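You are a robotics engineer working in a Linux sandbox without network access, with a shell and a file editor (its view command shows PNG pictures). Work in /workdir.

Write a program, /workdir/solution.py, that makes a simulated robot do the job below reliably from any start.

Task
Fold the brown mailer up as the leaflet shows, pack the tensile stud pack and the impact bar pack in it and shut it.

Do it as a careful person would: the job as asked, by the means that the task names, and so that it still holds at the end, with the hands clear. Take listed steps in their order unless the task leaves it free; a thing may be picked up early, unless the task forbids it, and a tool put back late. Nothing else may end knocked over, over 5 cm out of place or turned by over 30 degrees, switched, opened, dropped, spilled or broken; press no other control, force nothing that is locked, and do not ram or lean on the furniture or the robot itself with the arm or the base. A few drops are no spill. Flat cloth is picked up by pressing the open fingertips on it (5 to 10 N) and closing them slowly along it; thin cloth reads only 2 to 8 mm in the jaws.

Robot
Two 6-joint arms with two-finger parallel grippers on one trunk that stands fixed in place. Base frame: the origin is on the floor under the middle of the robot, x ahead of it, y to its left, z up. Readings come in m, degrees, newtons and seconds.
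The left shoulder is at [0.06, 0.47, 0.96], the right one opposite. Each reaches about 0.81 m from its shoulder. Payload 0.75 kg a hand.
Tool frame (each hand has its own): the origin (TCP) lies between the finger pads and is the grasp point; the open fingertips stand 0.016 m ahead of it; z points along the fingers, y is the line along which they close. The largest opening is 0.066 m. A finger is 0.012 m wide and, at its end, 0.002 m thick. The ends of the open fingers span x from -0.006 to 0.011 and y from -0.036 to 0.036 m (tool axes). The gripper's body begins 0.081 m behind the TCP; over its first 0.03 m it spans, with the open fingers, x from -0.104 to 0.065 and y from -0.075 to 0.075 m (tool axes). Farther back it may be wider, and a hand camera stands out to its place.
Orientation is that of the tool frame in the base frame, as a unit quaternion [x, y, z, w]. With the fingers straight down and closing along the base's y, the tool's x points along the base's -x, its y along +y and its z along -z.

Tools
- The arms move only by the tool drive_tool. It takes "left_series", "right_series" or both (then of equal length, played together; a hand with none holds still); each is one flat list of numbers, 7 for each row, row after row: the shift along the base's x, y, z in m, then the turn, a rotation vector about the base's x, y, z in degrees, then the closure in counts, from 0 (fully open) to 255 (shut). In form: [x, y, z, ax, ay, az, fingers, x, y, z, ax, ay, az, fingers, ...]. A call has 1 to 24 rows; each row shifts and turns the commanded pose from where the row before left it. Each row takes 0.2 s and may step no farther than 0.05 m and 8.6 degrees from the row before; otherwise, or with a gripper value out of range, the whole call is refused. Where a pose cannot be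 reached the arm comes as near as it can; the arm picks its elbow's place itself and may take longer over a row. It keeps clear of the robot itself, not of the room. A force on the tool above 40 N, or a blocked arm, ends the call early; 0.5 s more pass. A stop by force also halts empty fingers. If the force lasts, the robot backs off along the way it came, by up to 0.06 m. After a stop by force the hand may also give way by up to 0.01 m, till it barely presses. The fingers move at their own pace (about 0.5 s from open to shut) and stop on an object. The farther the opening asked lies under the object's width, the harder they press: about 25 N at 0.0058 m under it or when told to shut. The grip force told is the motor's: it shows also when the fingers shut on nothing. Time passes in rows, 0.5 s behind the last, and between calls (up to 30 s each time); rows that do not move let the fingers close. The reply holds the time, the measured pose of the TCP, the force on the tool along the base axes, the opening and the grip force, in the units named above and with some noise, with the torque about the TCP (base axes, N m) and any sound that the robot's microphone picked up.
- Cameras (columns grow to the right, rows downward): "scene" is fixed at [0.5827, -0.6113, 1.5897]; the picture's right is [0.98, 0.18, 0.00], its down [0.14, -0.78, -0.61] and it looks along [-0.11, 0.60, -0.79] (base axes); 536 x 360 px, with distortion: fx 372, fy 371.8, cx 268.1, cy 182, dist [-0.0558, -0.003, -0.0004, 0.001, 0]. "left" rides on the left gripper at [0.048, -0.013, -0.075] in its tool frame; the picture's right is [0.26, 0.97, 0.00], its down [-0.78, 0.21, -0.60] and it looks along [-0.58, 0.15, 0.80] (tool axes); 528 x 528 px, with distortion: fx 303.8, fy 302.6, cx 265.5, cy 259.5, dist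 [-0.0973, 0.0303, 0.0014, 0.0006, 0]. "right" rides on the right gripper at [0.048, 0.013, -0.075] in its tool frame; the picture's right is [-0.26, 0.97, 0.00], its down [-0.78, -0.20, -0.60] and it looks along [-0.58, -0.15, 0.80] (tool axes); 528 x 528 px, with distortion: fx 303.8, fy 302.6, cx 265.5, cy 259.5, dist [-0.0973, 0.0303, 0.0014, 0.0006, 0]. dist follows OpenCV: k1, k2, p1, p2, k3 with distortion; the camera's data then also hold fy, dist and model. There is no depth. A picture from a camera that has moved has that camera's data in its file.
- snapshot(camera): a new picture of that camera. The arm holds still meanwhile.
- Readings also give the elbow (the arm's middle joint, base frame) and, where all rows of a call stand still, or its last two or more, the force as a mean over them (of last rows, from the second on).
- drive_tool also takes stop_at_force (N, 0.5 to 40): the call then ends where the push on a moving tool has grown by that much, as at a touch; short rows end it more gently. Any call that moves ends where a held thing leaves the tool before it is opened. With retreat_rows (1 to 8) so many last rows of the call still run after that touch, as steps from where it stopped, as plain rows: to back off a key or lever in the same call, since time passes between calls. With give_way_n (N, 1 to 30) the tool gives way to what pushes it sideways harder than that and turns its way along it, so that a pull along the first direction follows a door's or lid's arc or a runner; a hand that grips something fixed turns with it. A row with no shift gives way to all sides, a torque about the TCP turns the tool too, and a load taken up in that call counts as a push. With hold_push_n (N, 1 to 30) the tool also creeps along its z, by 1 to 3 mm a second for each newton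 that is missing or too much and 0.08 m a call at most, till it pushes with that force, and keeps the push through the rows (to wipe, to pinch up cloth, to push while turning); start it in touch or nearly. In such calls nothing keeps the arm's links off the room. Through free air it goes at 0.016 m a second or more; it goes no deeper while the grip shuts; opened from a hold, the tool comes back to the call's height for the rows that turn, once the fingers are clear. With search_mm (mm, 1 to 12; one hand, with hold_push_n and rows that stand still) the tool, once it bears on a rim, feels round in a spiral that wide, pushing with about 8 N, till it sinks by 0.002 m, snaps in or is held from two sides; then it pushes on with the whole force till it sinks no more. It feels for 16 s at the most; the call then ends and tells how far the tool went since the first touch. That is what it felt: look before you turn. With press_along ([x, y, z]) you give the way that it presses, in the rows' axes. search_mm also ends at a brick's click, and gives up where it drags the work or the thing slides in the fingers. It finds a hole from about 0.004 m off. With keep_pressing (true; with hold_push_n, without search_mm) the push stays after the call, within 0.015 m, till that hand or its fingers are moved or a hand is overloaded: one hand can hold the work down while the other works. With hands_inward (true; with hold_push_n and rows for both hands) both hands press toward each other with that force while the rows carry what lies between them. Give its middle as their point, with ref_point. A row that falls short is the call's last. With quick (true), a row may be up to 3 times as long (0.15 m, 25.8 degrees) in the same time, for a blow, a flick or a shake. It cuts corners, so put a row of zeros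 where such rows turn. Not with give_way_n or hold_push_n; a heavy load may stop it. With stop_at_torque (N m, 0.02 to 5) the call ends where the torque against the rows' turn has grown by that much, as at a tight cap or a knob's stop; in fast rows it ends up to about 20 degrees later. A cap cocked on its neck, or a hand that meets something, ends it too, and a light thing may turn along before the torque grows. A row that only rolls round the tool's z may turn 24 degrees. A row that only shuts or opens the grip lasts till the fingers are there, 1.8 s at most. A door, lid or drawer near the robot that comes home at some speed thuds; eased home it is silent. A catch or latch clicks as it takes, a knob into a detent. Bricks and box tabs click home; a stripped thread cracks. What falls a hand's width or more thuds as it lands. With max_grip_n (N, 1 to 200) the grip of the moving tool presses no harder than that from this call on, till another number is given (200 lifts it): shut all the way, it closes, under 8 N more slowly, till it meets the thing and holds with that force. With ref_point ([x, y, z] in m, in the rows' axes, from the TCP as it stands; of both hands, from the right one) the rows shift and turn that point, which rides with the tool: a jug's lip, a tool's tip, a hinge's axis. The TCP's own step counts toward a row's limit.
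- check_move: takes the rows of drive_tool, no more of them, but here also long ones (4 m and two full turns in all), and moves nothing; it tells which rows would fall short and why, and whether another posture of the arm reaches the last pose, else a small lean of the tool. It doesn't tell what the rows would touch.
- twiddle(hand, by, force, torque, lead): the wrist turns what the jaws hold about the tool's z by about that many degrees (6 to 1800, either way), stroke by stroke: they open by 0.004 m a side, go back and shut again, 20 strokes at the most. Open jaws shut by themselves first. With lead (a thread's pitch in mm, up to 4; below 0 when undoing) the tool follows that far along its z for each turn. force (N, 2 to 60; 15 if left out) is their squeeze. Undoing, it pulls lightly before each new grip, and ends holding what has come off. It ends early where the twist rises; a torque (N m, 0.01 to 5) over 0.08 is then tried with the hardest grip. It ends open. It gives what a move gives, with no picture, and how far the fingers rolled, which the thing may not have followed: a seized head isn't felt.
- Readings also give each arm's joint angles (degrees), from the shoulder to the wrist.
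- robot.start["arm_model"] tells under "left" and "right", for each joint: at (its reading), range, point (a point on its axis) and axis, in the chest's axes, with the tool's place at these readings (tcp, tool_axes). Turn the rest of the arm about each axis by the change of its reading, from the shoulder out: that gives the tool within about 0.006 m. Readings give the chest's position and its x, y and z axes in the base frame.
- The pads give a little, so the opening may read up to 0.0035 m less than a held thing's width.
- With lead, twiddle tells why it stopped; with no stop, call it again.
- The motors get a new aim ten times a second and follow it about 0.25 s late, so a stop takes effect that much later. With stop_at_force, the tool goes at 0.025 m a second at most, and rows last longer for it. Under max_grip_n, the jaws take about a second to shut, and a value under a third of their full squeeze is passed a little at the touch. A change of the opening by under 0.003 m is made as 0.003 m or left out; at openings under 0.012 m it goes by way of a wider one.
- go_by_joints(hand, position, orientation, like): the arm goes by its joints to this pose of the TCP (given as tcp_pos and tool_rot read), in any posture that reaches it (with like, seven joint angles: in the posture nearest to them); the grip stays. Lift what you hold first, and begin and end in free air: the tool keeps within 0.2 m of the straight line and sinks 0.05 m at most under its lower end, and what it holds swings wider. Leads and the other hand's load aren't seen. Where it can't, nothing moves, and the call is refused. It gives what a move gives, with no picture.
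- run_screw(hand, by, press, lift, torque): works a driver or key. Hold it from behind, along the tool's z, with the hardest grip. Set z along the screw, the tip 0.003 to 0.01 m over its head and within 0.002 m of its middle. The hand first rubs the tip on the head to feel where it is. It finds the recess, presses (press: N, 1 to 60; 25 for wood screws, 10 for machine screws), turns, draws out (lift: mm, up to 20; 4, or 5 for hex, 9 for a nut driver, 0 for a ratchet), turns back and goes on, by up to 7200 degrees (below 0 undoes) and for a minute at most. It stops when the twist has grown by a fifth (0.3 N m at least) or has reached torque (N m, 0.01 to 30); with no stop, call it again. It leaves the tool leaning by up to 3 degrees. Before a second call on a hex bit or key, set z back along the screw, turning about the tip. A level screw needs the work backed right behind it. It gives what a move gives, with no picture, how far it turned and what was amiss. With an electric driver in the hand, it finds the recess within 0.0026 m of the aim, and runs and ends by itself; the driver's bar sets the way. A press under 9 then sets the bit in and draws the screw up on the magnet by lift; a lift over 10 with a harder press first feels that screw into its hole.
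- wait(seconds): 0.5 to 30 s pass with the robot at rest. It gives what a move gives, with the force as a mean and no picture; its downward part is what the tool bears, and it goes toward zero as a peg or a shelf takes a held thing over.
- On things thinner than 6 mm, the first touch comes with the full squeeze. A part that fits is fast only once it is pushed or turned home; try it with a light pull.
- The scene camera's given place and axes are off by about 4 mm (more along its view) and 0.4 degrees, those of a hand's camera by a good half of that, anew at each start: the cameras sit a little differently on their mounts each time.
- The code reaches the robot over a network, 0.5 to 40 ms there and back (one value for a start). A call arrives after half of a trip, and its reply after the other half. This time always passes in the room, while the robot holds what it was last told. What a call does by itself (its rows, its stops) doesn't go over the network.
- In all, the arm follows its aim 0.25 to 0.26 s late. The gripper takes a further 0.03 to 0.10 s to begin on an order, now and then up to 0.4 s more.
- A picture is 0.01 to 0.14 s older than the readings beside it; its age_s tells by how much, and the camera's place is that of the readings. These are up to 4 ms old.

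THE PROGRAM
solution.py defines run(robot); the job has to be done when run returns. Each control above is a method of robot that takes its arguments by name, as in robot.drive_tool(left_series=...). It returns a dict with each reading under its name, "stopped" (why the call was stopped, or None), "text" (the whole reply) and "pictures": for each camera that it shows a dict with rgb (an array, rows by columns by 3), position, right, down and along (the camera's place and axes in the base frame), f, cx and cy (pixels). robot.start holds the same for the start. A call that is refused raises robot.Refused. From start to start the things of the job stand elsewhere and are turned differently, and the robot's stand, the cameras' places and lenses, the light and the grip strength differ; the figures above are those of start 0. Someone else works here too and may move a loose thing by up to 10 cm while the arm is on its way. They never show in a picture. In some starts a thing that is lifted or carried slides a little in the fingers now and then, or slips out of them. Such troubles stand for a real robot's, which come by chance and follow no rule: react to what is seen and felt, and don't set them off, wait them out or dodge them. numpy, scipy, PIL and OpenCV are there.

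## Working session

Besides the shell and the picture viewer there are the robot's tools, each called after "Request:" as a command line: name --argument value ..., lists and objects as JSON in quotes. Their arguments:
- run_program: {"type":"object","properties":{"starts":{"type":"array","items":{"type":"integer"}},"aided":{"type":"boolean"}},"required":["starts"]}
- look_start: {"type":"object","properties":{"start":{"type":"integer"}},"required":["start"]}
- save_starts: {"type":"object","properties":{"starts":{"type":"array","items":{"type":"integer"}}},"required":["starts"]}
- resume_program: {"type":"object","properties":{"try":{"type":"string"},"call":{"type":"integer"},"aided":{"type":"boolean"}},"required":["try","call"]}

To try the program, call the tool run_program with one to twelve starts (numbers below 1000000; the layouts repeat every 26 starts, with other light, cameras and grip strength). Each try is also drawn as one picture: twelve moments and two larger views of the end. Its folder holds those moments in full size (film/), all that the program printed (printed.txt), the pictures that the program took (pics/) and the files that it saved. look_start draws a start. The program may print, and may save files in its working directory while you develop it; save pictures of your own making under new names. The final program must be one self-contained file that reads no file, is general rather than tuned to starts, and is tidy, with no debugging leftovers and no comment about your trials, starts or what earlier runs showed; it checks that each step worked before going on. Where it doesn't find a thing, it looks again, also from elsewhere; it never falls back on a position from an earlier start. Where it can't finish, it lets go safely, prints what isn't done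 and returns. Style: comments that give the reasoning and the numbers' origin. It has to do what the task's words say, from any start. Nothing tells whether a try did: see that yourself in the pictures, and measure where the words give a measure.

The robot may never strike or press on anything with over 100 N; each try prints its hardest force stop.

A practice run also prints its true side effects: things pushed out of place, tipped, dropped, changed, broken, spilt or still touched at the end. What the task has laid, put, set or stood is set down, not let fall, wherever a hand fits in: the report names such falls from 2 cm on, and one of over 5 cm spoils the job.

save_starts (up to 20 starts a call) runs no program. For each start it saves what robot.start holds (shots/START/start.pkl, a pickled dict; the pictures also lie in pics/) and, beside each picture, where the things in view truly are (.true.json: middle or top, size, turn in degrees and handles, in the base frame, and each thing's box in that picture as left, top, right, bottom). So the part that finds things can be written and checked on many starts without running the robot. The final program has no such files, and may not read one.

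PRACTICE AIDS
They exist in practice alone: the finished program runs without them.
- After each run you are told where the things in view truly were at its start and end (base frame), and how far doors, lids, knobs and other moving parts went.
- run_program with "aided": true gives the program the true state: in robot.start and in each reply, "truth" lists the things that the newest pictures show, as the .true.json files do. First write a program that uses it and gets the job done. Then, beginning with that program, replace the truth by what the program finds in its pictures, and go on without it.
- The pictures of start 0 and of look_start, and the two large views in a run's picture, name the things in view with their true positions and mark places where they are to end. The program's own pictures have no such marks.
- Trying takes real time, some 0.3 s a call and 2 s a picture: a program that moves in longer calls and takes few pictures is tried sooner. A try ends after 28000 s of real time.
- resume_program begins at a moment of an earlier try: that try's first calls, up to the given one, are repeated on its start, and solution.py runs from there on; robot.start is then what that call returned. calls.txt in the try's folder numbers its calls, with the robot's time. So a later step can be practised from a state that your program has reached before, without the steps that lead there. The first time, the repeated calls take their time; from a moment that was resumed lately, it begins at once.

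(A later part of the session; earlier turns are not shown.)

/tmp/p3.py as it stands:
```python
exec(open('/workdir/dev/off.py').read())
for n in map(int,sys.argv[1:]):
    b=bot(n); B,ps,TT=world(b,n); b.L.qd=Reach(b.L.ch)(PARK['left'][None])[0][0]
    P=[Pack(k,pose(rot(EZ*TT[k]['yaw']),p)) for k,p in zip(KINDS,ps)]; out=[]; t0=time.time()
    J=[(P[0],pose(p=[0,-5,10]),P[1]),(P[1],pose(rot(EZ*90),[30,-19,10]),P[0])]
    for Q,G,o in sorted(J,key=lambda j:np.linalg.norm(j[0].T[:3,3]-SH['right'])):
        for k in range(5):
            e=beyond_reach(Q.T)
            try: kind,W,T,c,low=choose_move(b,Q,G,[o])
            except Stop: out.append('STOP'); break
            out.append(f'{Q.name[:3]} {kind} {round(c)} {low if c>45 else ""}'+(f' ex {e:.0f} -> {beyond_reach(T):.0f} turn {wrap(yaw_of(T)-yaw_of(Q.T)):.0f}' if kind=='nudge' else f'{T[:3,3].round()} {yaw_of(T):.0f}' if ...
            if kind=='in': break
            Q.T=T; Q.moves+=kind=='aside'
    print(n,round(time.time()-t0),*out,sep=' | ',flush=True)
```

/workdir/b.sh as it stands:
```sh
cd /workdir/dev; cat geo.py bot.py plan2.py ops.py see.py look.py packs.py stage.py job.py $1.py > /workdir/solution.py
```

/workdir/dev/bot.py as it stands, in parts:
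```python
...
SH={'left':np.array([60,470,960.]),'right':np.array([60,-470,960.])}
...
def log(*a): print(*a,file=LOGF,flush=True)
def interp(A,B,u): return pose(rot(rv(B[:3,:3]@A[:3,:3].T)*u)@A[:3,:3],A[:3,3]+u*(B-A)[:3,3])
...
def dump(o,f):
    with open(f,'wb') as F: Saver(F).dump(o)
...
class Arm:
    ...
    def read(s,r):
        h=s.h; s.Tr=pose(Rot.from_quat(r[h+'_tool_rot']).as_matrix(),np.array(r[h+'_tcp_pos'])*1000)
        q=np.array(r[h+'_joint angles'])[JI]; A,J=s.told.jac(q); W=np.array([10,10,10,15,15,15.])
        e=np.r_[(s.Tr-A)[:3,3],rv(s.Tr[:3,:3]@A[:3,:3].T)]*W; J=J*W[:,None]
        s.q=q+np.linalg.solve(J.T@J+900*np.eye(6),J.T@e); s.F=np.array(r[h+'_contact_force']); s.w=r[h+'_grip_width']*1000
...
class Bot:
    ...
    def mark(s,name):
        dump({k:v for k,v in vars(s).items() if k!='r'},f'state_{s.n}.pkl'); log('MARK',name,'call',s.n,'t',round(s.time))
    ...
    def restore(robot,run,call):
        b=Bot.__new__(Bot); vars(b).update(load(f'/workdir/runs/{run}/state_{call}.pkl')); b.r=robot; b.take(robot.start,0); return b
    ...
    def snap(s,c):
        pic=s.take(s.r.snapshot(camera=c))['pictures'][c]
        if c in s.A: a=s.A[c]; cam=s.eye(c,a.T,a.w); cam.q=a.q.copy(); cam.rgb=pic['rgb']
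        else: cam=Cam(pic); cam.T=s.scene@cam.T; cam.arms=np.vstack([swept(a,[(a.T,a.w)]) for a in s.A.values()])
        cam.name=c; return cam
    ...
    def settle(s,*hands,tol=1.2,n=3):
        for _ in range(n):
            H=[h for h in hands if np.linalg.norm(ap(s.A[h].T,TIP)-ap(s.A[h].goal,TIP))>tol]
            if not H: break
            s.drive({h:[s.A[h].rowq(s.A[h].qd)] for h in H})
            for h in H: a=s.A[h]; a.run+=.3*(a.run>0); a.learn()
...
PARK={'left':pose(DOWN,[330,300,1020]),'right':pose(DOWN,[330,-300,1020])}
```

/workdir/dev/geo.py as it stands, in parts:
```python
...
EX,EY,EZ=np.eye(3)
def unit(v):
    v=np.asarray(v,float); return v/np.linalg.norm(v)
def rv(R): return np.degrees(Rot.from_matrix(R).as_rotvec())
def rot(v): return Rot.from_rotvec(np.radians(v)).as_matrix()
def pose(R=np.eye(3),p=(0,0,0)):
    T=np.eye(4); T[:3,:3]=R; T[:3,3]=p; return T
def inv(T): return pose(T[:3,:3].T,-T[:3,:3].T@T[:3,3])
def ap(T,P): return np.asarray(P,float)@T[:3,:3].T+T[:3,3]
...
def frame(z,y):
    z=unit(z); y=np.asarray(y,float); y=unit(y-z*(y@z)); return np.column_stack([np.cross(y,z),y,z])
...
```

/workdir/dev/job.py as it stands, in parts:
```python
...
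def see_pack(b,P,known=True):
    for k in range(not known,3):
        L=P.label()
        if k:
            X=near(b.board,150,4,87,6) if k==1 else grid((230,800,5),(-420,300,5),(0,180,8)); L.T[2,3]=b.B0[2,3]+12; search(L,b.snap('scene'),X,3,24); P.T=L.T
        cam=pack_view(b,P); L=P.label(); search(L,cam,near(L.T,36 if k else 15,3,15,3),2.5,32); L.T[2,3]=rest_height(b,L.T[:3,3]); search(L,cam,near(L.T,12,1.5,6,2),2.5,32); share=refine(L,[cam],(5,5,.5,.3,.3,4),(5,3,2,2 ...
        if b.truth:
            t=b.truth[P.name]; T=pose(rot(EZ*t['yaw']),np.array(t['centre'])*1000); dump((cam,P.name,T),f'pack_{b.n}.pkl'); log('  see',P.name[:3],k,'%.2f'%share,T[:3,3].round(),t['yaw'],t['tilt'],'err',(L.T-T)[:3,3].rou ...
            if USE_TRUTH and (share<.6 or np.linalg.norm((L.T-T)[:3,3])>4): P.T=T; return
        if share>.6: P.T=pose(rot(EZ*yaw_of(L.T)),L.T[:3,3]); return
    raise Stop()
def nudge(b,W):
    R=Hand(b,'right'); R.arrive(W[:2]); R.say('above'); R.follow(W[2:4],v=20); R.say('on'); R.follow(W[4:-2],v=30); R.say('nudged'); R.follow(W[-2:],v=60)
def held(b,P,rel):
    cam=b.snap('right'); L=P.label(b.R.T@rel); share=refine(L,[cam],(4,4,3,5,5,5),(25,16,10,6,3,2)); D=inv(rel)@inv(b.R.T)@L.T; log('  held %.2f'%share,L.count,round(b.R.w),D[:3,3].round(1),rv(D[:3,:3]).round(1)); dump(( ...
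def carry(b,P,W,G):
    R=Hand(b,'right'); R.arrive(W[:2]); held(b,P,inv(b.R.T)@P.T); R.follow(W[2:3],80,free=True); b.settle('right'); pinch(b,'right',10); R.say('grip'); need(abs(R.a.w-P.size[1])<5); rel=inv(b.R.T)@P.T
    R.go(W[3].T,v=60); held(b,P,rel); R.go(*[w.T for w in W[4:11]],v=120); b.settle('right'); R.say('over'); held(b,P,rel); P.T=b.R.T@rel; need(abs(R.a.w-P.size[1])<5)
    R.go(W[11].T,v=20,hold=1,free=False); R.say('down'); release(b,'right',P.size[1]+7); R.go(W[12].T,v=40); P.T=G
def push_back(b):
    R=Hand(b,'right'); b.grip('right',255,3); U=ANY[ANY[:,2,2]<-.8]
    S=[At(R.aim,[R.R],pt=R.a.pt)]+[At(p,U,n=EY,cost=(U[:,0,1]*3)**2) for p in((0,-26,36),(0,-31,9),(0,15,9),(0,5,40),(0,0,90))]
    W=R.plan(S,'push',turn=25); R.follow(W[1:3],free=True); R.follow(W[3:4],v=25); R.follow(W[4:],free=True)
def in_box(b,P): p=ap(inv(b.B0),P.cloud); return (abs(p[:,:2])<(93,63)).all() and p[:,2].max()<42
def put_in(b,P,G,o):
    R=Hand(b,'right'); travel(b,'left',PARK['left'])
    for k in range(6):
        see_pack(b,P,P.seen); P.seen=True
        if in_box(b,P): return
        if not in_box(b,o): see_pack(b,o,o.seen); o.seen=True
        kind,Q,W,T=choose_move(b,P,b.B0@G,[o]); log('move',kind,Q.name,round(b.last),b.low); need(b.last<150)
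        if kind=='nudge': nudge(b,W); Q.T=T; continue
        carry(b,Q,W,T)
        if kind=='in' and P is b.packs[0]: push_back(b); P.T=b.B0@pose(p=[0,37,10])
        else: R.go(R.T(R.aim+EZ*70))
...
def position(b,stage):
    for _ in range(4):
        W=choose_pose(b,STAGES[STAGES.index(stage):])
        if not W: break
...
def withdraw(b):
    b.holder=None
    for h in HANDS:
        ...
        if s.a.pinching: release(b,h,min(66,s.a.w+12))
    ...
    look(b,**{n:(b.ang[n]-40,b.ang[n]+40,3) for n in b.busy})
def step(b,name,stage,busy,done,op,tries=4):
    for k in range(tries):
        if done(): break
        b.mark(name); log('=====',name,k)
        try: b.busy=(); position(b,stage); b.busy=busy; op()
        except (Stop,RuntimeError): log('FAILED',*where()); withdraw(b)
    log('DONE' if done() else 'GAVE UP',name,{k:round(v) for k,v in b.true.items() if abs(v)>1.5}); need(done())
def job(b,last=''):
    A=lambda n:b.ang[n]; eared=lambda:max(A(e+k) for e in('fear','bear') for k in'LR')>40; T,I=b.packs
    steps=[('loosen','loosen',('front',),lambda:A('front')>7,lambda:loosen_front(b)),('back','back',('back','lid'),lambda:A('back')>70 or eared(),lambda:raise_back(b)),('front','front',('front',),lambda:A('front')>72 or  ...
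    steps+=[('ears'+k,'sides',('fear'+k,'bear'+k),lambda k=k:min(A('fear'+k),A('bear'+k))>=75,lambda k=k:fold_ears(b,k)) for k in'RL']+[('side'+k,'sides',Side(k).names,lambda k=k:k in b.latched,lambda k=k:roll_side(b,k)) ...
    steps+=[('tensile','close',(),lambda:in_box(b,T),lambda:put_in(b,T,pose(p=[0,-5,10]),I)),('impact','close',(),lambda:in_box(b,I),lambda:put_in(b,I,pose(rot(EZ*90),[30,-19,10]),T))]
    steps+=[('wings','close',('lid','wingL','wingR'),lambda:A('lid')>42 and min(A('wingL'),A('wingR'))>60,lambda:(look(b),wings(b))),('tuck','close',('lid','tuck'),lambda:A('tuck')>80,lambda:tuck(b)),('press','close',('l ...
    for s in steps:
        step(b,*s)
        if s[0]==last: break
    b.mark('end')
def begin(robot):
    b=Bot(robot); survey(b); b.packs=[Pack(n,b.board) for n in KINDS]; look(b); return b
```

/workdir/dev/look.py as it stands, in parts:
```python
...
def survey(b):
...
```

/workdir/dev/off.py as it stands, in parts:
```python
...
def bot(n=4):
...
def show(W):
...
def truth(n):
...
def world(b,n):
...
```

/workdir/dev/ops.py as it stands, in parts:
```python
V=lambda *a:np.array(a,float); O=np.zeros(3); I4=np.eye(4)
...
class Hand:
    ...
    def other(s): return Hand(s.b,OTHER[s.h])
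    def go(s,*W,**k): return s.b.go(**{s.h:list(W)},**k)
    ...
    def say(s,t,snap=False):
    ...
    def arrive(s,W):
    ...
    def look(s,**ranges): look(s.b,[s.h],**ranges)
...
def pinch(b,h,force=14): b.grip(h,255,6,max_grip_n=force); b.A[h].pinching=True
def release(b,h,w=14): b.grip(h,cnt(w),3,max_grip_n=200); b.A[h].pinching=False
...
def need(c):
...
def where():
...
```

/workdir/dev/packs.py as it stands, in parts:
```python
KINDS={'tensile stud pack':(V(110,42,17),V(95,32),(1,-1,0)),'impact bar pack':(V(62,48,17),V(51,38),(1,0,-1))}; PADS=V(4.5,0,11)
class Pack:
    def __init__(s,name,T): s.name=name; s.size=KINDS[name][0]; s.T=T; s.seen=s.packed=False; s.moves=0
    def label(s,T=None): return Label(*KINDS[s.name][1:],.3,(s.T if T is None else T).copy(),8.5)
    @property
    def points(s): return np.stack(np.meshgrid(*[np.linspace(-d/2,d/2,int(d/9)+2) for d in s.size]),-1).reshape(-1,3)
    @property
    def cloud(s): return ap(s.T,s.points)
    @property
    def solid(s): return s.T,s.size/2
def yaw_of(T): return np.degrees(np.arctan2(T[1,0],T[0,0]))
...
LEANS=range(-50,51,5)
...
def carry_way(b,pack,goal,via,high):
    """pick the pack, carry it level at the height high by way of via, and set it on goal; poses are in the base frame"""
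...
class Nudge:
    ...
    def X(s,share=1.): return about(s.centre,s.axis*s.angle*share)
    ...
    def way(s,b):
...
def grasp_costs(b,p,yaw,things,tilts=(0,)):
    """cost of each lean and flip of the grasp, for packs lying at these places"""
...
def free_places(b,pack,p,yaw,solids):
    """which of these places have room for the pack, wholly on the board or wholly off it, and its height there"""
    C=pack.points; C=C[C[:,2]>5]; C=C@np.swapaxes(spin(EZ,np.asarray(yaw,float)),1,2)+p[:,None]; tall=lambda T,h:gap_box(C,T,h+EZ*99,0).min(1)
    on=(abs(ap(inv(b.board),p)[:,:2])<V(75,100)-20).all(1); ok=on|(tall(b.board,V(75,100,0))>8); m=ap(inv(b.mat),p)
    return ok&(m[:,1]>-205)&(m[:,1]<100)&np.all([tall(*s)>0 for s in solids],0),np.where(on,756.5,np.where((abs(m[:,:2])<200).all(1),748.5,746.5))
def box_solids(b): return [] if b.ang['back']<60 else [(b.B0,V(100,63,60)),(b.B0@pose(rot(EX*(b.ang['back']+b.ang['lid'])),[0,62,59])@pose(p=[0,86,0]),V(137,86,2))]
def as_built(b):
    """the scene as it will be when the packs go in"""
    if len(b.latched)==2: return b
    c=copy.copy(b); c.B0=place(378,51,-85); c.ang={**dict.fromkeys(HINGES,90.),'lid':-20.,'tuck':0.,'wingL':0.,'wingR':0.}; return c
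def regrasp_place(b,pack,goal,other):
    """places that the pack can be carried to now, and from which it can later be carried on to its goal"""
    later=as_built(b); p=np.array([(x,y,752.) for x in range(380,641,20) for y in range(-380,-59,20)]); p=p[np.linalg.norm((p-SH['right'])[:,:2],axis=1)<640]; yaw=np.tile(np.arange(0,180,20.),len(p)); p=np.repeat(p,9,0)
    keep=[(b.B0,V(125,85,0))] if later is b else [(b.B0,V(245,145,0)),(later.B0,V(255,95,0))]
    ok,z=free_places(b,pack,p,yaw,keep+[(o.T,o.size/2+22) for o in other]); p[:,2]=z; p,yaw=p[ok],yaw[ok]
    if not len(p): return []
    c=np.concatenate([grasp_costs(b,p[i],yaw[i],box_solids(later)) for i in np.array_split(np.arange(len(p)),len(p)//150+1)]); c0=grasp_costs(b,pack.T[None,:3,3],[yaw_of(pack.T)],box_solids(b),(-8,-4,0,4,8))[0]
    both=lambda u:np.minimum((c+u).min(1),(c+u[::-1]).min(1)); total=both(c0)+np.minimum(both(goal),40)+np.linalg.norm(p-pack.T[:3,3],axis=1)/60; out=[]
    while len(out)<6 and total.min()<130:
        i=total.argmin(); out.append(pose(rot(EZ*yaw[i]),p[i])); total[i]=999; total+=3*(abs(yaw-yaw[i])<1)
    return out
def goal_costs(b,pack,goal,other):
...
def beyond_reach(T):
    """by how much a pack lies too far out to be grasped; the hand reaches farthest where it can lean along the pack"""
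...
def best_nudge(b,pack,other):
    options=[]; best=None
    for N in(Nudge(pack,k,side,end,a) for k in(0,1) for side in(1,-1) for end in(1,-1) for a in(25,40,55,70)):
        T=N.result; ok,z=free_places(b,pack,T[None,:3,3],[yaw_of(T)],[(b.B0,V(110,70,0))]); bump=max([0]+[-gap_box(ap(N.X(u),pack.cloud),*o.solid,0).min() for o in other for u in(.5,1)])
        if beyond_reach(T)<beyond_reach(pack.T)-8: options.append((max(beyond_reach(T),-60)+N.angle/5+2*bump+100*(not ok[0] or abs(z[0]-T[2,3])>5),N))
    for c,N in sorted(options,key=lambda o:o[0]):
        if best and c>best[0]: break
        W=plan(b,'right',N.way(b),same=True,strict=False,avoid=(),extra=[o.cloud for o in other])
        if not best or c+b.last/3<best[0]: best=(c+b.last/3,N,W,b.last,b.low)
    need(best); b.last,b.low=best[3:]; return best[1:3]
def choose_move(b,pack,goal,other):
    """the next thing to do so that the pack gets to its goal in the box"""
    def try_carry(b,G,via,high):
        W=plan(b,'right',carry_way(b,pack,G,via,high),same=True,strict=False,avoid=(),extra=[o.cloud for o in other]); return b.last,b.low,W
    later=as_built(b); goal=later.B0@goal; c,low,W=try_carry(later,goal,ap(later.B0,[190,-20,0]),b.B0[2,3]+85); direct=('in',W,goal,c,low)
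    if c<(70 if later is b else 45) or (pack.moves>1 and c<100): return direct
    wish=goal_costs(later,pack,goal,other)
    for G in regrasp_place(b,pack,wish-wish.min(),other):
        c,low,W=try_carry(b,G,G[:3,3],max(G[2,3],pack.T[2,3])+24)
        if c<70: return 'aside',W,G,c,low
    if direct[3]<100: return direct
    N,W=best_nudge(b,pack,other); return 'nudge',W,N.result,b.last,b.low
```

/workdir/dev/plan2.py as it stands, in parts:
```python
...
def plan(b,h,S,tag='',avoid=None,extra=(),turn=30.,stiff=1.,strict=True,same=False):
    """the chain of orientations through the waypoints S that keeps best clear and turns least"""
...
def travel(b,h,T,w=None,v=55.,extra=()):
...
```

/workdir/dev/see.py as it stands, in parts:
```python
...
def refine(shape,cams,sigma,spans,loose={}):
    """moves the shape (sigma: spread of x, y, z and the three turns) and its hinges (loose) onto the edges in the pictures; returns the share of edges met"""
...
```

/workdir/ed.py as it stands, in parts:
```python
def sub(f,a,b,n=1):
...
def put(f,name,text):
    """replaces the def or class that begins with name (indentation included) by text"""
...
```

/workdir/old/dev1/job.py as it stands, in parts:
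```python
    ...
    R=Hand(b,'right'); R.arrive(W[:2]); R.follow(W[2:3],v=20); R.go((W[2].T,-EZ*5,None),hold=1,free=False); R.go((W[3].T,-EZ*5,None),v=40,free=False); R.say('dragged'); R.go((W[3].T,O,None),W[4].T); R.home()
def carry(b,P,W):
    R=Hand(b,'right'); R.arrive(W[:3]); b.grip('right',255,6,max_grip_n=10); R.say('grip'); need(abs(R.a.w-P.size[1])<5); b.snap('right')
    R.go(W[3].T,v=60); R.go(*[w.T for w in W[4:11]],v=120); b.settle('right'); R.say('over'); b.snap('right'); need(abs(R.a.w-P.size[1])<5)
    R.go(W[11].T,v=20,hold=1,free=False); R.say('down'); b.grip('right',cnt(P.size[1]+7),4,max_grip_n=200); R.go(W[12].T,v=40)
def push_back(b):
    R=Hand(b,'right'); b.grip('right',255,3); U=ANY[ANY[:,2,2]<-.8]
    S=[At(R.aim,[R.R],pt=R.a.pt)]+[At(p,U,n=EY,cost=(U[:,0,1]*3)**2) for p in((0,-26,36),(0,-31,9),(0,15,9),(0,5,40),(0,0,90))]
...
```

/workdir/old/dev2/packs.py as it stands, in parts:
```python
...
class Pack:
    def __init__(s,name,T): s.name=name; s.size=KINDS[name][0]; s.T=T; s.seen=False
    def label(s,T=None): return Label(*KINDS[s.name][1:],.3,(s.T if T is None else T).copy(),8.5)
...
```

View /workdir/view/m.png

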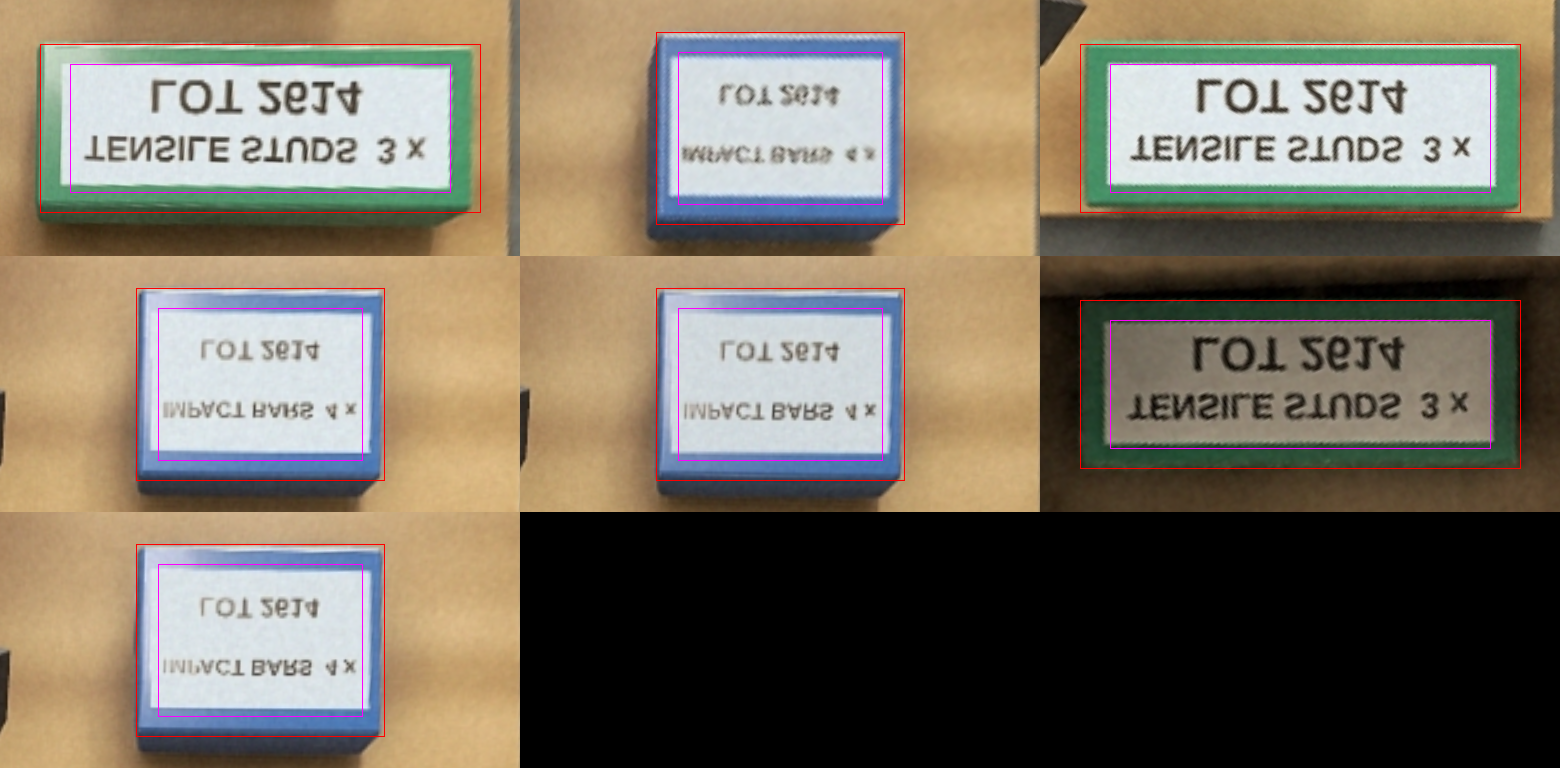

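```bash
cd /workdir; cat > /tmp/e.py <<'E'
exec(open('/workdir/ed.py').read())
sub('packs.py',"V(95,32)","V(98.5,30.7)"); sub('packs.py',"V(51,38)","V(55.8,35.3)")
sub('packs.py',"(m[:,1]>-205)&(m[:,1]<100)","(m[:,1]>-205)&(m[:,1]<100)&(m[:,0]<525)")
sub('packs.py',"W=plan(b,'right',N.way(b),same=True,strict=False,","W=plan(b,'right',N.way(b),turn=15,strict=False,")
sub('packs.py',"    def label(s,","""    def near_end(s):
        \"\"\"the pack as it is grasped off its middle, towards the robot\"\"\"
        c=copy.copy(s); d=min(s.size[0]/2-16,20); c.T=s.T@pose(p=-EX*d*np.sign(s.T[:3,0]@(s.T[:3,3]-SH['right']))); c.size=s.size+EX*2*d; return c
    def label(s,""")
put('packs.py','def choose_move(','''def choose_move(b,pack,goal,other):
    """the next thing to do so that the pack gets to its goal in the box"""
    def try_carry(b,P,G,via,high):
        W=plan(b,'right',carry_way(b,P,G,via,high),same=True,strict=False,avoid=(),extra=[o.cloud for o in other]); return b.last,b.low,W
    later=as_built(b); goal=later.B0@goal; c,low,W=try_carry(later,pack,goal,ap(later.B0,[190,-20,0]),b.B0[2,3]+85); direct=('in',W,goal,c,low)
    if c<(70 if later is b else 45) or (pack.moves>1 and c<100): return direct
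    wish=goal_costs(later,pack,goal,other); P=pack.near_end() if beyond_reach(pack.T)>-5 else pack
    for G in regrasp_place(b,P,wish-wish.min(),other):
        c,low,W=try_carry(b,P,G,G[:3,3],max(G[2,3],pack.T[2,3])+24)
        if c<70: return 'aside',W,G,c,low
    if direct[3]<100: return direct
    N,W=best_nudge(b,pack,other); return 'nudge',W,N.result,b.last,b.low''')
put('job.py','def held(','''def in_hand(b,P):
    """looks whether the pack is where it should be before or between the fingers, and corrects its pose"""
    cam=b.snap('right'); L=P.label(); share=refine(L,[cam],(4,4,1.5,3,3,3),(25,16,10,6,3,2)); D=L.T-P.T; log('  held %.2f'%share,L.count,round(b.R.w),D[:3,3].round(1),rv(L.T[:3,:3]@P.T[:3,:3].T).round(1),*[('true',(np.array(b.truth[P.name]['centre'])*1000-L.T[:3,3]).round(1),b.truth[P.name]['tilt'])]*bool(b.truth)); dump((cam,P.name,P.T),f'held_{b.n}.pkl')
    if share>.45: P.T=L.T
    return share>.45''')
put('job.py','def carry(','''def carry(b,P,W):
    R=Hand(b,'right'); R.arrive(W[:2]); T0=P.T; seen=in_hand(b,P); d=(P.T-T0)[:3,3]*[1,1,0]; P.T=pose(p=d)@T0; need(seen and np.linalg.norm(d)<10); X=pose(p=d)
    R.go(X@W[2].T,v=80); b.settle('right'); pinch(b,'right',10); R.say('grip'); need(abs(R.a.w-P.size[1])<5); y=b.R.T[:3,1]*[1,1,0]; P.T=pose(p=y*(y@(b.R.T-P.T)[:3,3]))@P.T; rel=inv(b.R.T)@P.T
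    def check(): P.T=b.R.T@rel; need(abs(R.a.w-P.size[1])<5); in_hand(b,P); return inv(b.R.T)@P.T
    R.go(X@W[3].T,v=60); rel=check(); R.go(*[w.T for w in W[4:10]],v=120); b.settle('right'); R.say('over'); rel=check()
    R.go(W[10].T,v=100); R.go(W[11].T,v=20,hold=1,free=False); R.say('down'); T=b.R.T@rel; P.T=pose(rot(EZ*yaw_of(T)),T[:3,3]); release(b,'right',P.size[1]+7); R.go(W[12].T,v=40)''')
put('job.py','def put_in(','''def fetch(b,P,G,o):
    """packs the pack if the mailer is ready for it; before that, only brings it to where it can be taken then"""
    R=Hand(b,'right'); travel(b,'left',PARK['left'])
    for k in range(6):
        see_pack(b,P,P.seen); P.seen=True; P.packed=len(b.latched)==2 and in_box(b,P)
        if P.packed: return
        if not o.packed and (k==0 or kind=='nudge'): see_pack(b,o,o.seen); o.seen=True
        kind,W,T,c,low=choose_move(b,P,G,[o]); log('move',kind,P.name,round(c),low,T[:3,3].round(),round(yaw_of(T))); need(c<200)
        if kind=='in' and len(b.latched)<2: P.handy=True; return
        if kind=='nudge': nudge(b,W); P.T=T; continue
        carry(b,P,W); P.moves+=1
        if kind=='in' and P is b.packs[0]: P.packed=True; push_back(b); P.T=b.B0@pose(p=[0,35,10])
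        else: R.go(R.T(R.aim+EZ*70))''')
sub('packs.py',"s.seen=s.packed=False; s.moves=0","s.seen=False"); sub('packs.py',"class Pack:\n","class Pack:\n    packed=handy=False; moves=0\n")
sub('job.py',"share<.6 or","share<.5 or"); sub('job.py',"if share>.6:","if share>.5:")
sub('job.py',"""steps+=[('tensile','close',(),lambda:in_box(b,T),lambda:put_in(b,T,pose(p=[0,-5,10]),I)),('impact','close',(),lambda:in_box(b,I),lambda:put_in(b,I,pose(rot(EZ*90),[30,-19,10]),T))]""",
"""get={T:lambda:fetch(b,T,pose(p=[0,-5,10]),I),I:lambda:fetch(b,I,pose(rot(EZ*90),[30,-19,10]),T)}
    steps=[('ready '+P.name[:3],None,(),lambda P=P:P.handy or A('back')>30,get[P],2,False) for P in sorted(b.packs,key=lambda P:np.linalg.norm(P.T[:3,3]-SH['right']))]+steps
    steps+=[(P.name[:3],'close',(),lambda P=P:P.packed,get[P]) for P in b.packs]""")
put('job.py','def step(','''def step(b,name,stage,busy,done,op,tries=4,needed=True):
    for k in range(tries):
        if done(): break
        b.mark(name); log('=====',name,k)
        try: b.busy=(); stage and position(b,stage); b.busy=busy; op()
        except (Stop,RuntimeError): log('FAILED',*where()); withdraw(b)
    log('DONE' if done() else 'GAVE UP',name,{k:round(v) for k,v in b.true.items() if abs(v)>1.5}); need(done() or not needed)''')
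put('job.py','def begin(','''def begin(robot):
    b=Bot(robot); survey(b); b.packs=[Pack(n,b.board) for n in KINDS]
    for P in b.packs: see_pack(b,P,False); P.seen=True
    look(b); return b''')
E
python3 /tmp/e.py; cat > dev/e55.py <<'E'
def main(robot):
    b=Bot.restore(robot,'086_start25',652); b.packs[0].packed=True; job(b)
E
sh b.sh e55; export OMP_NUM_THREADS=1; (python3 /tmp/p3.py 25 3 > /tmp/o1 2>&1 & python3 /tmp/p3.py 11 22 24 6 > /tmp/o2 2>&1; wait); cat /tmp/o1 /tmp/o2
```

```text
25 | 5 | ten aside 27 [ 560. -160.  756.] 80 | ten in 29  | imp nudge 26  ex 93 -> 7 turn 70 | STOP
3 | 2 | ten aside 21 [ 540. -140.  756.] 60 | ten in 32  | imp nudge 79 {'limit': 0, 'wrist': 3} ex 85 -> -47 turn 70 | imp aside 14 [ 600. -220.  746.] 0 | imp in 4 
11 | 2 | imp aside 22 [ 540. -140.  756.] 60 | imp in 13  | ten nudge 81 {'reach': 15, 'limit': 0, 'wrist': 1, 'body': 15} ex 92 -> -39 turn -70 | ten aside 14 [ 620. -260.  746.] 60 | ten in 29 
22 | 2 | imp in 13  | ten nudge 66 {'reach': 12, 'limit': 0, 'finger': 3, 'body': 12} ex 84 -> -44 turn -70 | ten aside 12 [ 620. -300.  746.] 160 | ten in 30 
24 | 2 | imp aside 6 [ 540. -180.  746.] 0 | imp in 3  | ten nudge 48 {'reach': 16, 'limit': 1, 'wrist': 11} ex 82 -> -41 turn 70 | ten aside 10 [540. -60. 756.] 80 | ten aside 2 [560. -80. 756.] 40 | ten aside 1 [560. -80. 756.] 40 | ten aside 1 [560. -80. 756.] 40
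6 | 1 | imp aside 3 [ 520. -160.  746.] 100 | imp in 26  | ten aside 9 [ 600. -260.  746.] 60 | ten in 29 
```

```bash
cd /workdir; cat > /tmp/e.py <<'E'
exec(open('/workdir/ed.py').read())
sub('packs.py',"(later.B0,V(255,95,0))]","(later.B0,V(255,95,0))]; keep.append((later.B0@pose(p=EY*130),V(160,130,0)))")
E
python3 /tmp/e.py; cat > /tmp/p5.py <<'E'
exec(open('/workdir/dev/off.py').read())
n=25; b=bot(n); B,ps,TT=world(b,n)
Q=Pack('impact bar pack',pose(rot(EZ*135),ps[1])); N,W=best_nudge(b,Q,[]); Q.T=N.result; print(Q.T[:3,3],yaw_of(Q.T),beyond_reach(Q.T)); P=Q.near_end(); print(P.T[:3,3],np.linalg.norm((P.T[:3,3]-SH['right'])[:2]))
print(grasp_costs(b,P.T[None,:3,3],[yaw_of(P.T)],[],(-8,-4,0,4,8))[0].round())
for G in regrasp_place(b,P,np.zeros(42),[]):
    W=plan(b,'right',carry_way(b,P,G,G[:3,3],780),same=True,strict=False,avoid=()); print(G[:3,3],yaw_of(G),b.last,b.low); show(W[:5])
E
python3 /tmp/p5.py | head -24; python3 /tmp/p3.py 24
```

```text
[678.95 -76.87 756.  ] -155.00000000000003 7.2488590274627995
[665.35 -83.21 756.  ] 718.374690714971
[1001. 1001. 1001. 1001. 1000. 1000. 1000. 1000. 1000. 1000. 1000. 1000.  999.  999.  999.  999.  999.  999.  999.  999.  999.  999.  999.  999.  999.  999.  999.  999.  999.  999. 1000. 1000. 1000.
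 1000. 1000. 1000.   13.  119.    9.   11.   15.   12.]
[ 600.  -140.   756.5] 0.0 34.05560743849453 {'reach': 13, 'limit': 0}
    [ 623. -107.  814.] lean 40 az -150 camx [0.7 0.3 0.6] q [  34.   49.   69.   -7.   22. -165.] {}
    [649. -93. 779.] lean 40 az -150 camx [0.7 0.3 0.6] q [  33.   59.   56.   -6.   25. -166.] {'limit': 6}
    [665. -83. 756.] lean 40 az -150 camx [0.7 0.3 0.6] q [  33.   67.   44.   -5.   29. -167.] {'reach': 13, 'limit': 0}
    [665. -83. 780.] lean 40 az -150 camx [0.7 0.3 0.6] q [  33.   64.   45.   -5.   31. -167.] {'reach': 14, 'limit': 3}
    [652. -95. 780.] lean 40 az -155 camx [0.7 0.3 0.6] q [  34.   60.   54.  -13.   27. -161.] {}
[ 600.  -160.   756.5] 59.99999999999999 46.72010850445006 {'reach': 15, 'limit': 0, 'wrist': 4}
    [ 616. -102.  809.] lean 45 az -159 camx [-0.6 -0.3 -0.7] q [ 37.  49.  71. -36.  19.  40.] {'wrist': 9}
    [646. -91. 777.] lean 45 az -159 camx [-0.6 -0.3 -0.7] q [ 36.  59.  58. -30.  22.  33.] {'wrist': 12}
    [665. -83. 756.] lean 45 az -159 camx [-0.6 -0.3 -0.7] q [ 36.  67.  46. -25.  25.  27.] {'reach': 15, 'limit': 0}
    [665. -83. 780.] lean 45 az -159 camx [-0.6 -0.3 -0.7] q [ 36.  64.  47. -23.  27.  25.] {'reach': 17, 'limit': 3}
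    [652. -99. 780.] lean 45 az -155 camx [-0.6 -0.3 -0.7] q [ 34.  58.  58. -19.  20.  24.] {'wrist': 10}
[ 560.  -160.   756.5] 80.0 42.727504880749535 {'reach': 15, 'limit': 0, 'wrist': 3}
    [ 616. -102.  809.] lean 45 az -159 camx [-0.6 -0.3 -0.7] q [ 37.  49.  71. -36.  19.  40.] {'wrist': 9}
    [646. -91. 777.] lean 45 az -159 camx [-0.6 -0.3 -0.7] q [ 36.  59.  58. -30.  22.  33.] {'wrist': 12}
    [665. -83. 756.] lean 45 az -159 camx [-0.6 -0.3 -0.7] q [ 36.  67.  46. -25.  25.  27.] {'reach': 15, 'limit': 0}
    [665. -83. 780.] lean 45 az -159 camx [-0.6 -0.3 -0.7] q [ 36.  64.  47. -23.  27.  25.] {'reach': 17, 'limit': 3}
    [644. -99. 780.] lean 45 az -155 camx [-0.6 -0.3 -0.7] q [ 34.  57.  61. -21.  18.  27.] {'wrist': 8}
[ 580.  -180.   756.5] 160.0 33.14574053012798 {'reach': 13, 'limit': 0}
    [ 623. -107.  814.] lean 40 az -150 camx [0.7 0.3 0.6] q [  34.   49.   69.   -7.   22. -165.] {}
24 | 4 | imp aside 6 [ 540. -180.  746.] 0 | imp in 3  | ten nudge 48 {'reach': 16, 'limit': 1, 'wrist': 11} ex 82 -> -41 turn 70 | ten nudge 461 {'reach': 0, 'limit': -7, 'wrist': 0} ex -41 -> -50 turn 40 | ten nudge 1  ex -50 -> -100 turn -25 | ten nudge 0  ex -100 -> -108 turn -25 | ten nudge 12  ex -108 -> -145 turn 25
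```

```bash
cd /workdir; cat > /tmp/e.py <<'E'
exec(open('/workdir/ed.py').read())
sub('packs.py',"(m[:,1]>-205)&(m[:,1]<100)&(m[:,0]<525)","(m[:,1]>-215)&(m[:,1]<100)&(m[:,0]<560)")
sub('packs.py',"[(o.T,o.size/2+22) for o in other]","[s for o in other for s in((o.T,o.size/2+V(8,22,0)),lane(o))]")
sub('packs.py',"later.B0@pose(p=EY*130),V(160,130,0)","later.B0@pose(p=EY*130),V(150,110,0)")
sub('packs.py',"def as_built(b):","""def lane(pack):
    \"\"\"the room that the hand needs where it has to lean far to reach a pack\"\"\"
    d=(SH['right']-pack.T[:3,3])*[1,1,0]; far=np.interp(beyond_reach(pack.T),(-50,-20),(0,1)); return pose(frame(EZ,d),pack.T[:3,3]+unit(d)*70*far),V(45,80,0)*far
def as_built(b):""")
put('packs.py','def choose_move(','''def choose_move(b,pack,goal,other):
    """the next thing to do so that the pack gets to its goal in the box"""
    later=as_built(b); goal=later.B0@goal
    def carrying(b,P,G,via,high,rest):
        W=plan(b,'right',carry_way(b,P,G,via,high),same=True,strict=False,avoid=(),extra=[o.cloud for o in rest]); return b.last,b.low,W
    def packing(P): return carrying(later,P,goal,ap(later.B0,[190,-20,0]),b.B0[2,3]+85,other)
    def aside(pack,rest,wish,then):
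        P=pack.near_end() if beyond_reach(pack.T)>-5 else pack; options=[]
        for G in regrasp_place(b,P,wish-wish.min(),rest):
            c,low,W=carrying(b,P,G,G[:3,3],max(G[2,3],pack.T[2,3])+24,rest)
            if c>80: continue
            moved=copy.copy(pack); moved.T=G; options.append((then(moved),('aside',pack,W,G,c,low)))
            if options[-1][0]<45: break
        return min(options,key=lambda o:o[0],default=(999,None))
    c,low,W=packing(pack); direct=('in',pack,W,goal,c,low)
    if c<(70 if later is b else 45) or (pack.moves>1 and c<100): return direct
    after,move=aside(pack,other,goal_costs(later,pack,goal,other),lambda P:packing(P)[0])
    if after<min(c-10,100): return move
    if c<100: return direct
    push=best_nudge(b,pack,other) if beyond_reach(pack.T)>-60 else None
    if (not push or push[0]>100) and not other[0].packed and other[0].moves<2 and np.linalg.norm((pack.T-other[0].T)[:3,3])<160:
        clear=aside(other[0],[pack],np.zeros(2*len(LEANS)),lambda P:0)[1]
        if clear: return clear
    if push and push[0]<200: return 'nudge',pack,push[2],push[1].result,push[0],push[3]
    return move or direct''')
sub('packs.py',"best=(c+b.last/3,N,W,b.last,b.low)","best=(c+b.last/3,b.last,N,W,b.low)")
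sub('packs.py',"    need(best); b.last,b.low=best[3:]; return best[1:3]","    return best and best[1:]")
sub('job.py',"kind,W,T,c,low=choose_move(b,P,G,[o]); log('move',kind,P.name","kind,Q,W,T,c,low=choose_move(b,P,G,[o]); log('move',kind,Q.name")
sub('job.py',"carry(b,P,W); P.moves+=1","carry(b,Q,W); Q.moves+=1")
sub('job.py',"(k==0 or kind=='nudge')","(k==0 or kind=='nudge' or Q is o)")
E
python3 /tmp/e.py; sed -i 's/try: kind,W,T,c,low=/try: kind,M,W,T,c,low=/; s/{Q.name\[:3\]} {kind}/{M.name[:3]} {kind}/; s/Q.T=T; Q.moves+=/M.T=T; M.moves+=/' /tmp/p3.py; export OMP_NUM_THREADS=1; (python3 /tmp/p3.py $(seq 0 12) > /tmp/o1 2>&1 & python3 /tmp/p3.py $(seq 13 25) > /tmp/o2 2>&1; wait); cat /tmp/o1 /tmp/o2 | sed 's/\[ */[/g; s/  */ /g' | cut -c1-330
```

```text
0 | 1 | ten in 32 | imp aside 19 [520. -140. 746.] 100 | imp in 34 
1 | 3 | ten aside 1 [560. -180. 756.] 40 | ten in 30 | imp nudge 15 ex 38 -> -73 turn 55 | imp aside 21 [600. -260. 746.] 40 | imp in 7 
2 | 2 | ten in 32 | imp nudge 13 ex 37 -> -78 turn 55 | imp in 32 
3 | 3 | ten aside 19 [580. -200. 746.] 20 | ten in 30 | imp nudge 75 {'limit': 1, 'wrist': 8} ex 85 -> -48 turn 70 | imp aside 6 [560. -120. 756.] 80 | imp in 20 
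4 | 1 | imp in 7 | ten aside 9 [580. -320. 746.] 160 | ten in 30 
5 | 1 | imp aside 1 [560. -220. 746.] 0 | imp in 1 | ten aside 24 [620. -280. 746.] 60 | ten in 29 
6 | 1 | imp aside 7 [520. -220. 746.] 140 | imp in 1 | ten aside 9 [600. -260. 746.] 60 | ten in 29 
7 | 1 | ten aside 1 [580. -160. 756.] 60 | ten in 29 | imp aside 23 [520. -240. 746.] 140 | imp in 12 
8 | 2 | ten in 29 | imp nudge 27 ex 44 -> -65 turn -55 | imp aside 5 [620. -340. 746.] 160 | imp in 1 
9 | 1 | imp in 11 | ten aside 27 [640. -360. 746.] 160 | ten in 30 
10 | 1 | ten in 30 | imp aside 17 [600. -280. 746.] 160 | imp in 1 
11 | 2 | imp aside 21 [580. -240. 746.] 0 | imp in 1 | ten nudge 72 {'reach': 15, 'limit': 0, 'wrist': 2} ex 92 -> -39 turn -70 | ten aside 10 [580. -160. 756.] 0 | ten in 34 
12 | 1 | imp in 8 | ten aside 7 [600. -200. 756.] 60 | ten in 34 
13 | 1 | imp in 7 | ten aside 0 [580. -300. 746.] 20 | ten in 30 
14 | 1 | imp aside 5 [580. -260. 746.] 140 | imp in 1 | ten aside 11 [520. -180. 746.] 100 | ten in 29 
15 | 0 | ten in 29 | imp in 14 
16 | 3 | ten aside 1 [520. -200. 746.] 40 | ten in 30 | imp nudge 20 ex 57 -> -61 turn -70 | imp aside 2 [580. -260. 746.] 60 | imp in 7 
17 | 1 | imp aside 3 [600. -240. 746.] 0 | imp in 2 | ten aside 12 [600. -140. 756.] 0 | ten in 42 
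18 | 1 | imp aside 1 [520. -200. 746.] 60 | imp in 7 | ten aside 1 [600. -200. 746.] 60 | ten in 35 
19 | 0 | ten in 30 | imp in 17 
20 | 3 | ten in 30 | imp nudge 9 ex 30 -> -84 turn 55 | imp in 28 
21 | 1 | imp aside 4 [520. -160. 746.] 100 | imp in 26 | ten aside 15 [600. -260. 746.] 140 | ten in 31 
22 | 2 | imp in 13 | ten nudge 66 {'reach': 12, 'limit': 0, 'finger': 3, 'body': 12} ex 84 -> -44 turn -70 | ten aside 12 [620. -300. 746.] 160 | ten in 30 
23 | 1 | ten in 29 | imp aside 14 [600. -280. 746.] 160 | imp in 1 
24 | 2 | imp aside 6 [540. -180. 746.] 0 | imp in 3 | ten nudge 48 {'reach': 16, 'limit': 1, 'wrist': 11} ex 82 -> -41 turn 70 | ten aside 9 [600. -240. 746.] 60 | ten in 29 
25 | 5 | ten aside 25 [620. -240. 746.] 40 | ten in 29 | imp nudge 16 ex 93 -> 7 turn 70 | imp aside 56 {'reach': 15, 'limit': 0, 'wrist': 1}[560. -160. 756.] 60 | imp in 7 
```

```bash
cd /workdir; sh b.sh e55; python3 -c "import ast;ast.parse(open('solution.py').read())"
```

```text
(no output)
```

Request:
resume_program --try "086_start25" --call 652 --aided true

```text
start 25: the program ran to its end; ended at 1737 s after 269 calls; force stops 0; side effects: none; picture: runs/090_start25/film.png
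truly, at the start (base frame, m): brown mailer middle [0.38, 0.102, 0.741], turned -56.0 degrees; tensile stud pack middle [0.572, -0.138, 0.756], turned 135.0 degrees; brown mailer inside top [0.383, 0.104, 0.743], turned -56.0 degrees; impact bar pack middle [0.64, -0.07, 0.756], turned 135.0 degrees; brown mailer left front ear middle [0.237, 0.154, 0.741], turned to -0.0 degrees (shut 90.0, open 0.0); brown mailer front wall middle [0.304, 0.051, 0.741], turned to 0.0 degrees (shut 90.0, open 0.0); brown mailer left outer wall middle [0.309, 0.208, 0.741], turned to 0.0 degrees (shut 90.0, open 0.0); brown mailer left wall top middle [0.29, 0.236, 0.741], turned to 0.0 degrees (shut 90.0, open 0.0); brown mailer left inner wall middle [0.272, 0.262, 0.741], turned to 0.0 degrees (shut 90.0, open 0.0); brown mailer left back ear middle [0.386, 0.254, 0.741], turned to 0.0 degrees (shut 90.0, open 0.0); brown mailer right front ear middle [0.373, -0.05, 0.741], turned to -0.0 degrees (shut 90.0, open 0.0); brown mailer back wall middle [0.456, 0.153, 0.741], turned to -0.0 degrees (shut 90.0, open 0.0); brown mailer right outer wall middle [0.451, -0.004, 0.741], turned to 0.0 degrees (shut 90.0, open 0.0); brown mailer right wall top middle [0.469, -0.032, 0.741], turned to 0.0 degrees (shut 90.0, open 0.0); brown mailer right back ear middle [0.522, 0.051, 0.741], turned to 0.0 degrees (shut 90.0, open 0.0); brown mailer left lid wing middle [0.47, 0.294, 0.741], turned to 0.0 degrees (shut 90.0, open 0.0)
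truly, at the end (base frame, m): brown mailer middle [0.35, 0.048, 0.741], turned -82.0 degrees; impact bar pack middle [0.333, 0.015, 0.751], turned -172.0 degrees; brown mailer right lid wing middle [0.359, -0.039, 0.816], turned to 88.0 degrees (shut 90.0, open 0.0); brown mailer left lid wing middle [0.335, 0.135, 0.816], turned to 88.0 degrees (shut 90.0, open 0.0); brown mailer right wall top middle [0.363, -0.046, 0.801], turned to 80.5 degrees (shut 90.0, open 0.0); brown mailer left wall top middle [0.337, 0.142, 0.801], turned to 80.9 degrees (shut 90.0, open 0.0); brown mailer tuck flap middle [0.291, 0.04, 0.85], turned to 72.7 degrees (shut 90.0, open 0.0); brown mailer right outer wall middle [0.364, -0.049, 0.771], turned to 89.6 degrees (shut 90.0, open 0.0); brown mailer right inner wall middle [0.363, -0.042, 0.773], turned to 98.7 degrees (shut 90.0, open 0.0); brown mailer lid middle [0.36, 0.049, 0.833], turned to 55.4 degrees (shut 90.0, open 0.0); brown mailer left outer wall middle [0.336, 0.146, 0.771], turned to 89.6 degrees (shut 90.0, open 0.0); brown mailer left inner wall middle [0.337, 0.139, 0.773], turned to 98.3 degrees (shut 90.0, open 0.0); brown mailer front wall middle [0.289, 0.04, 0.771], turned to 89.5 degrees (shut 90.0, open 0.0); brown mailer back wall middle [0.41, 0.057, 0.771], turned to 91.3 degrees (shut 90.0, open 0.0); dispatch board middle [0.606, -0.104, 0.744], turned 135.0 degrees
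truly, parts that move: brown mailer left front ear turns from 90 (shut) to 0 (open) degrees: -0 at the start, -0 to 89.5 on the way, 89.5 at the end; brown mailer front wall turns from 90 (shut) to 0 (open) degrees: 0 at the start, 0 to 89.5 on the way, 89.5 at the end; brown mailer left outer wall turns from 90 (shut) to 0 (open) degrees: 0 at the start, 0 to 89.6 on the way, 89.6 at the end; brown mailer left wall top turns from 90 (shut) to 0 (open) degrees: 0 at the start, 0 to 80.9 on the way, 80.9 at the end; brown mailer left inner wall turns from 90 (shut) to 0 (open) degrees: 0 at the start, 0 to 98.3 on the way, 98.3 at the end; brown mailer left back ear turns from 90 (shut) to 0 (open) degrees: 0 at the start, 0 to 89.6 on the way, 89.6 at the end; brown mailer right front ear turns from 90 (shut) to 0 (open) degrees: -0 at the start, -0 to 89.5 on the way, 89.5 at the end; brown mailer back wall turns from 90 (shut) to 0 (open) degrees: -0 at the start, -0 to 91.3 on the way, 91.3 at the end
```

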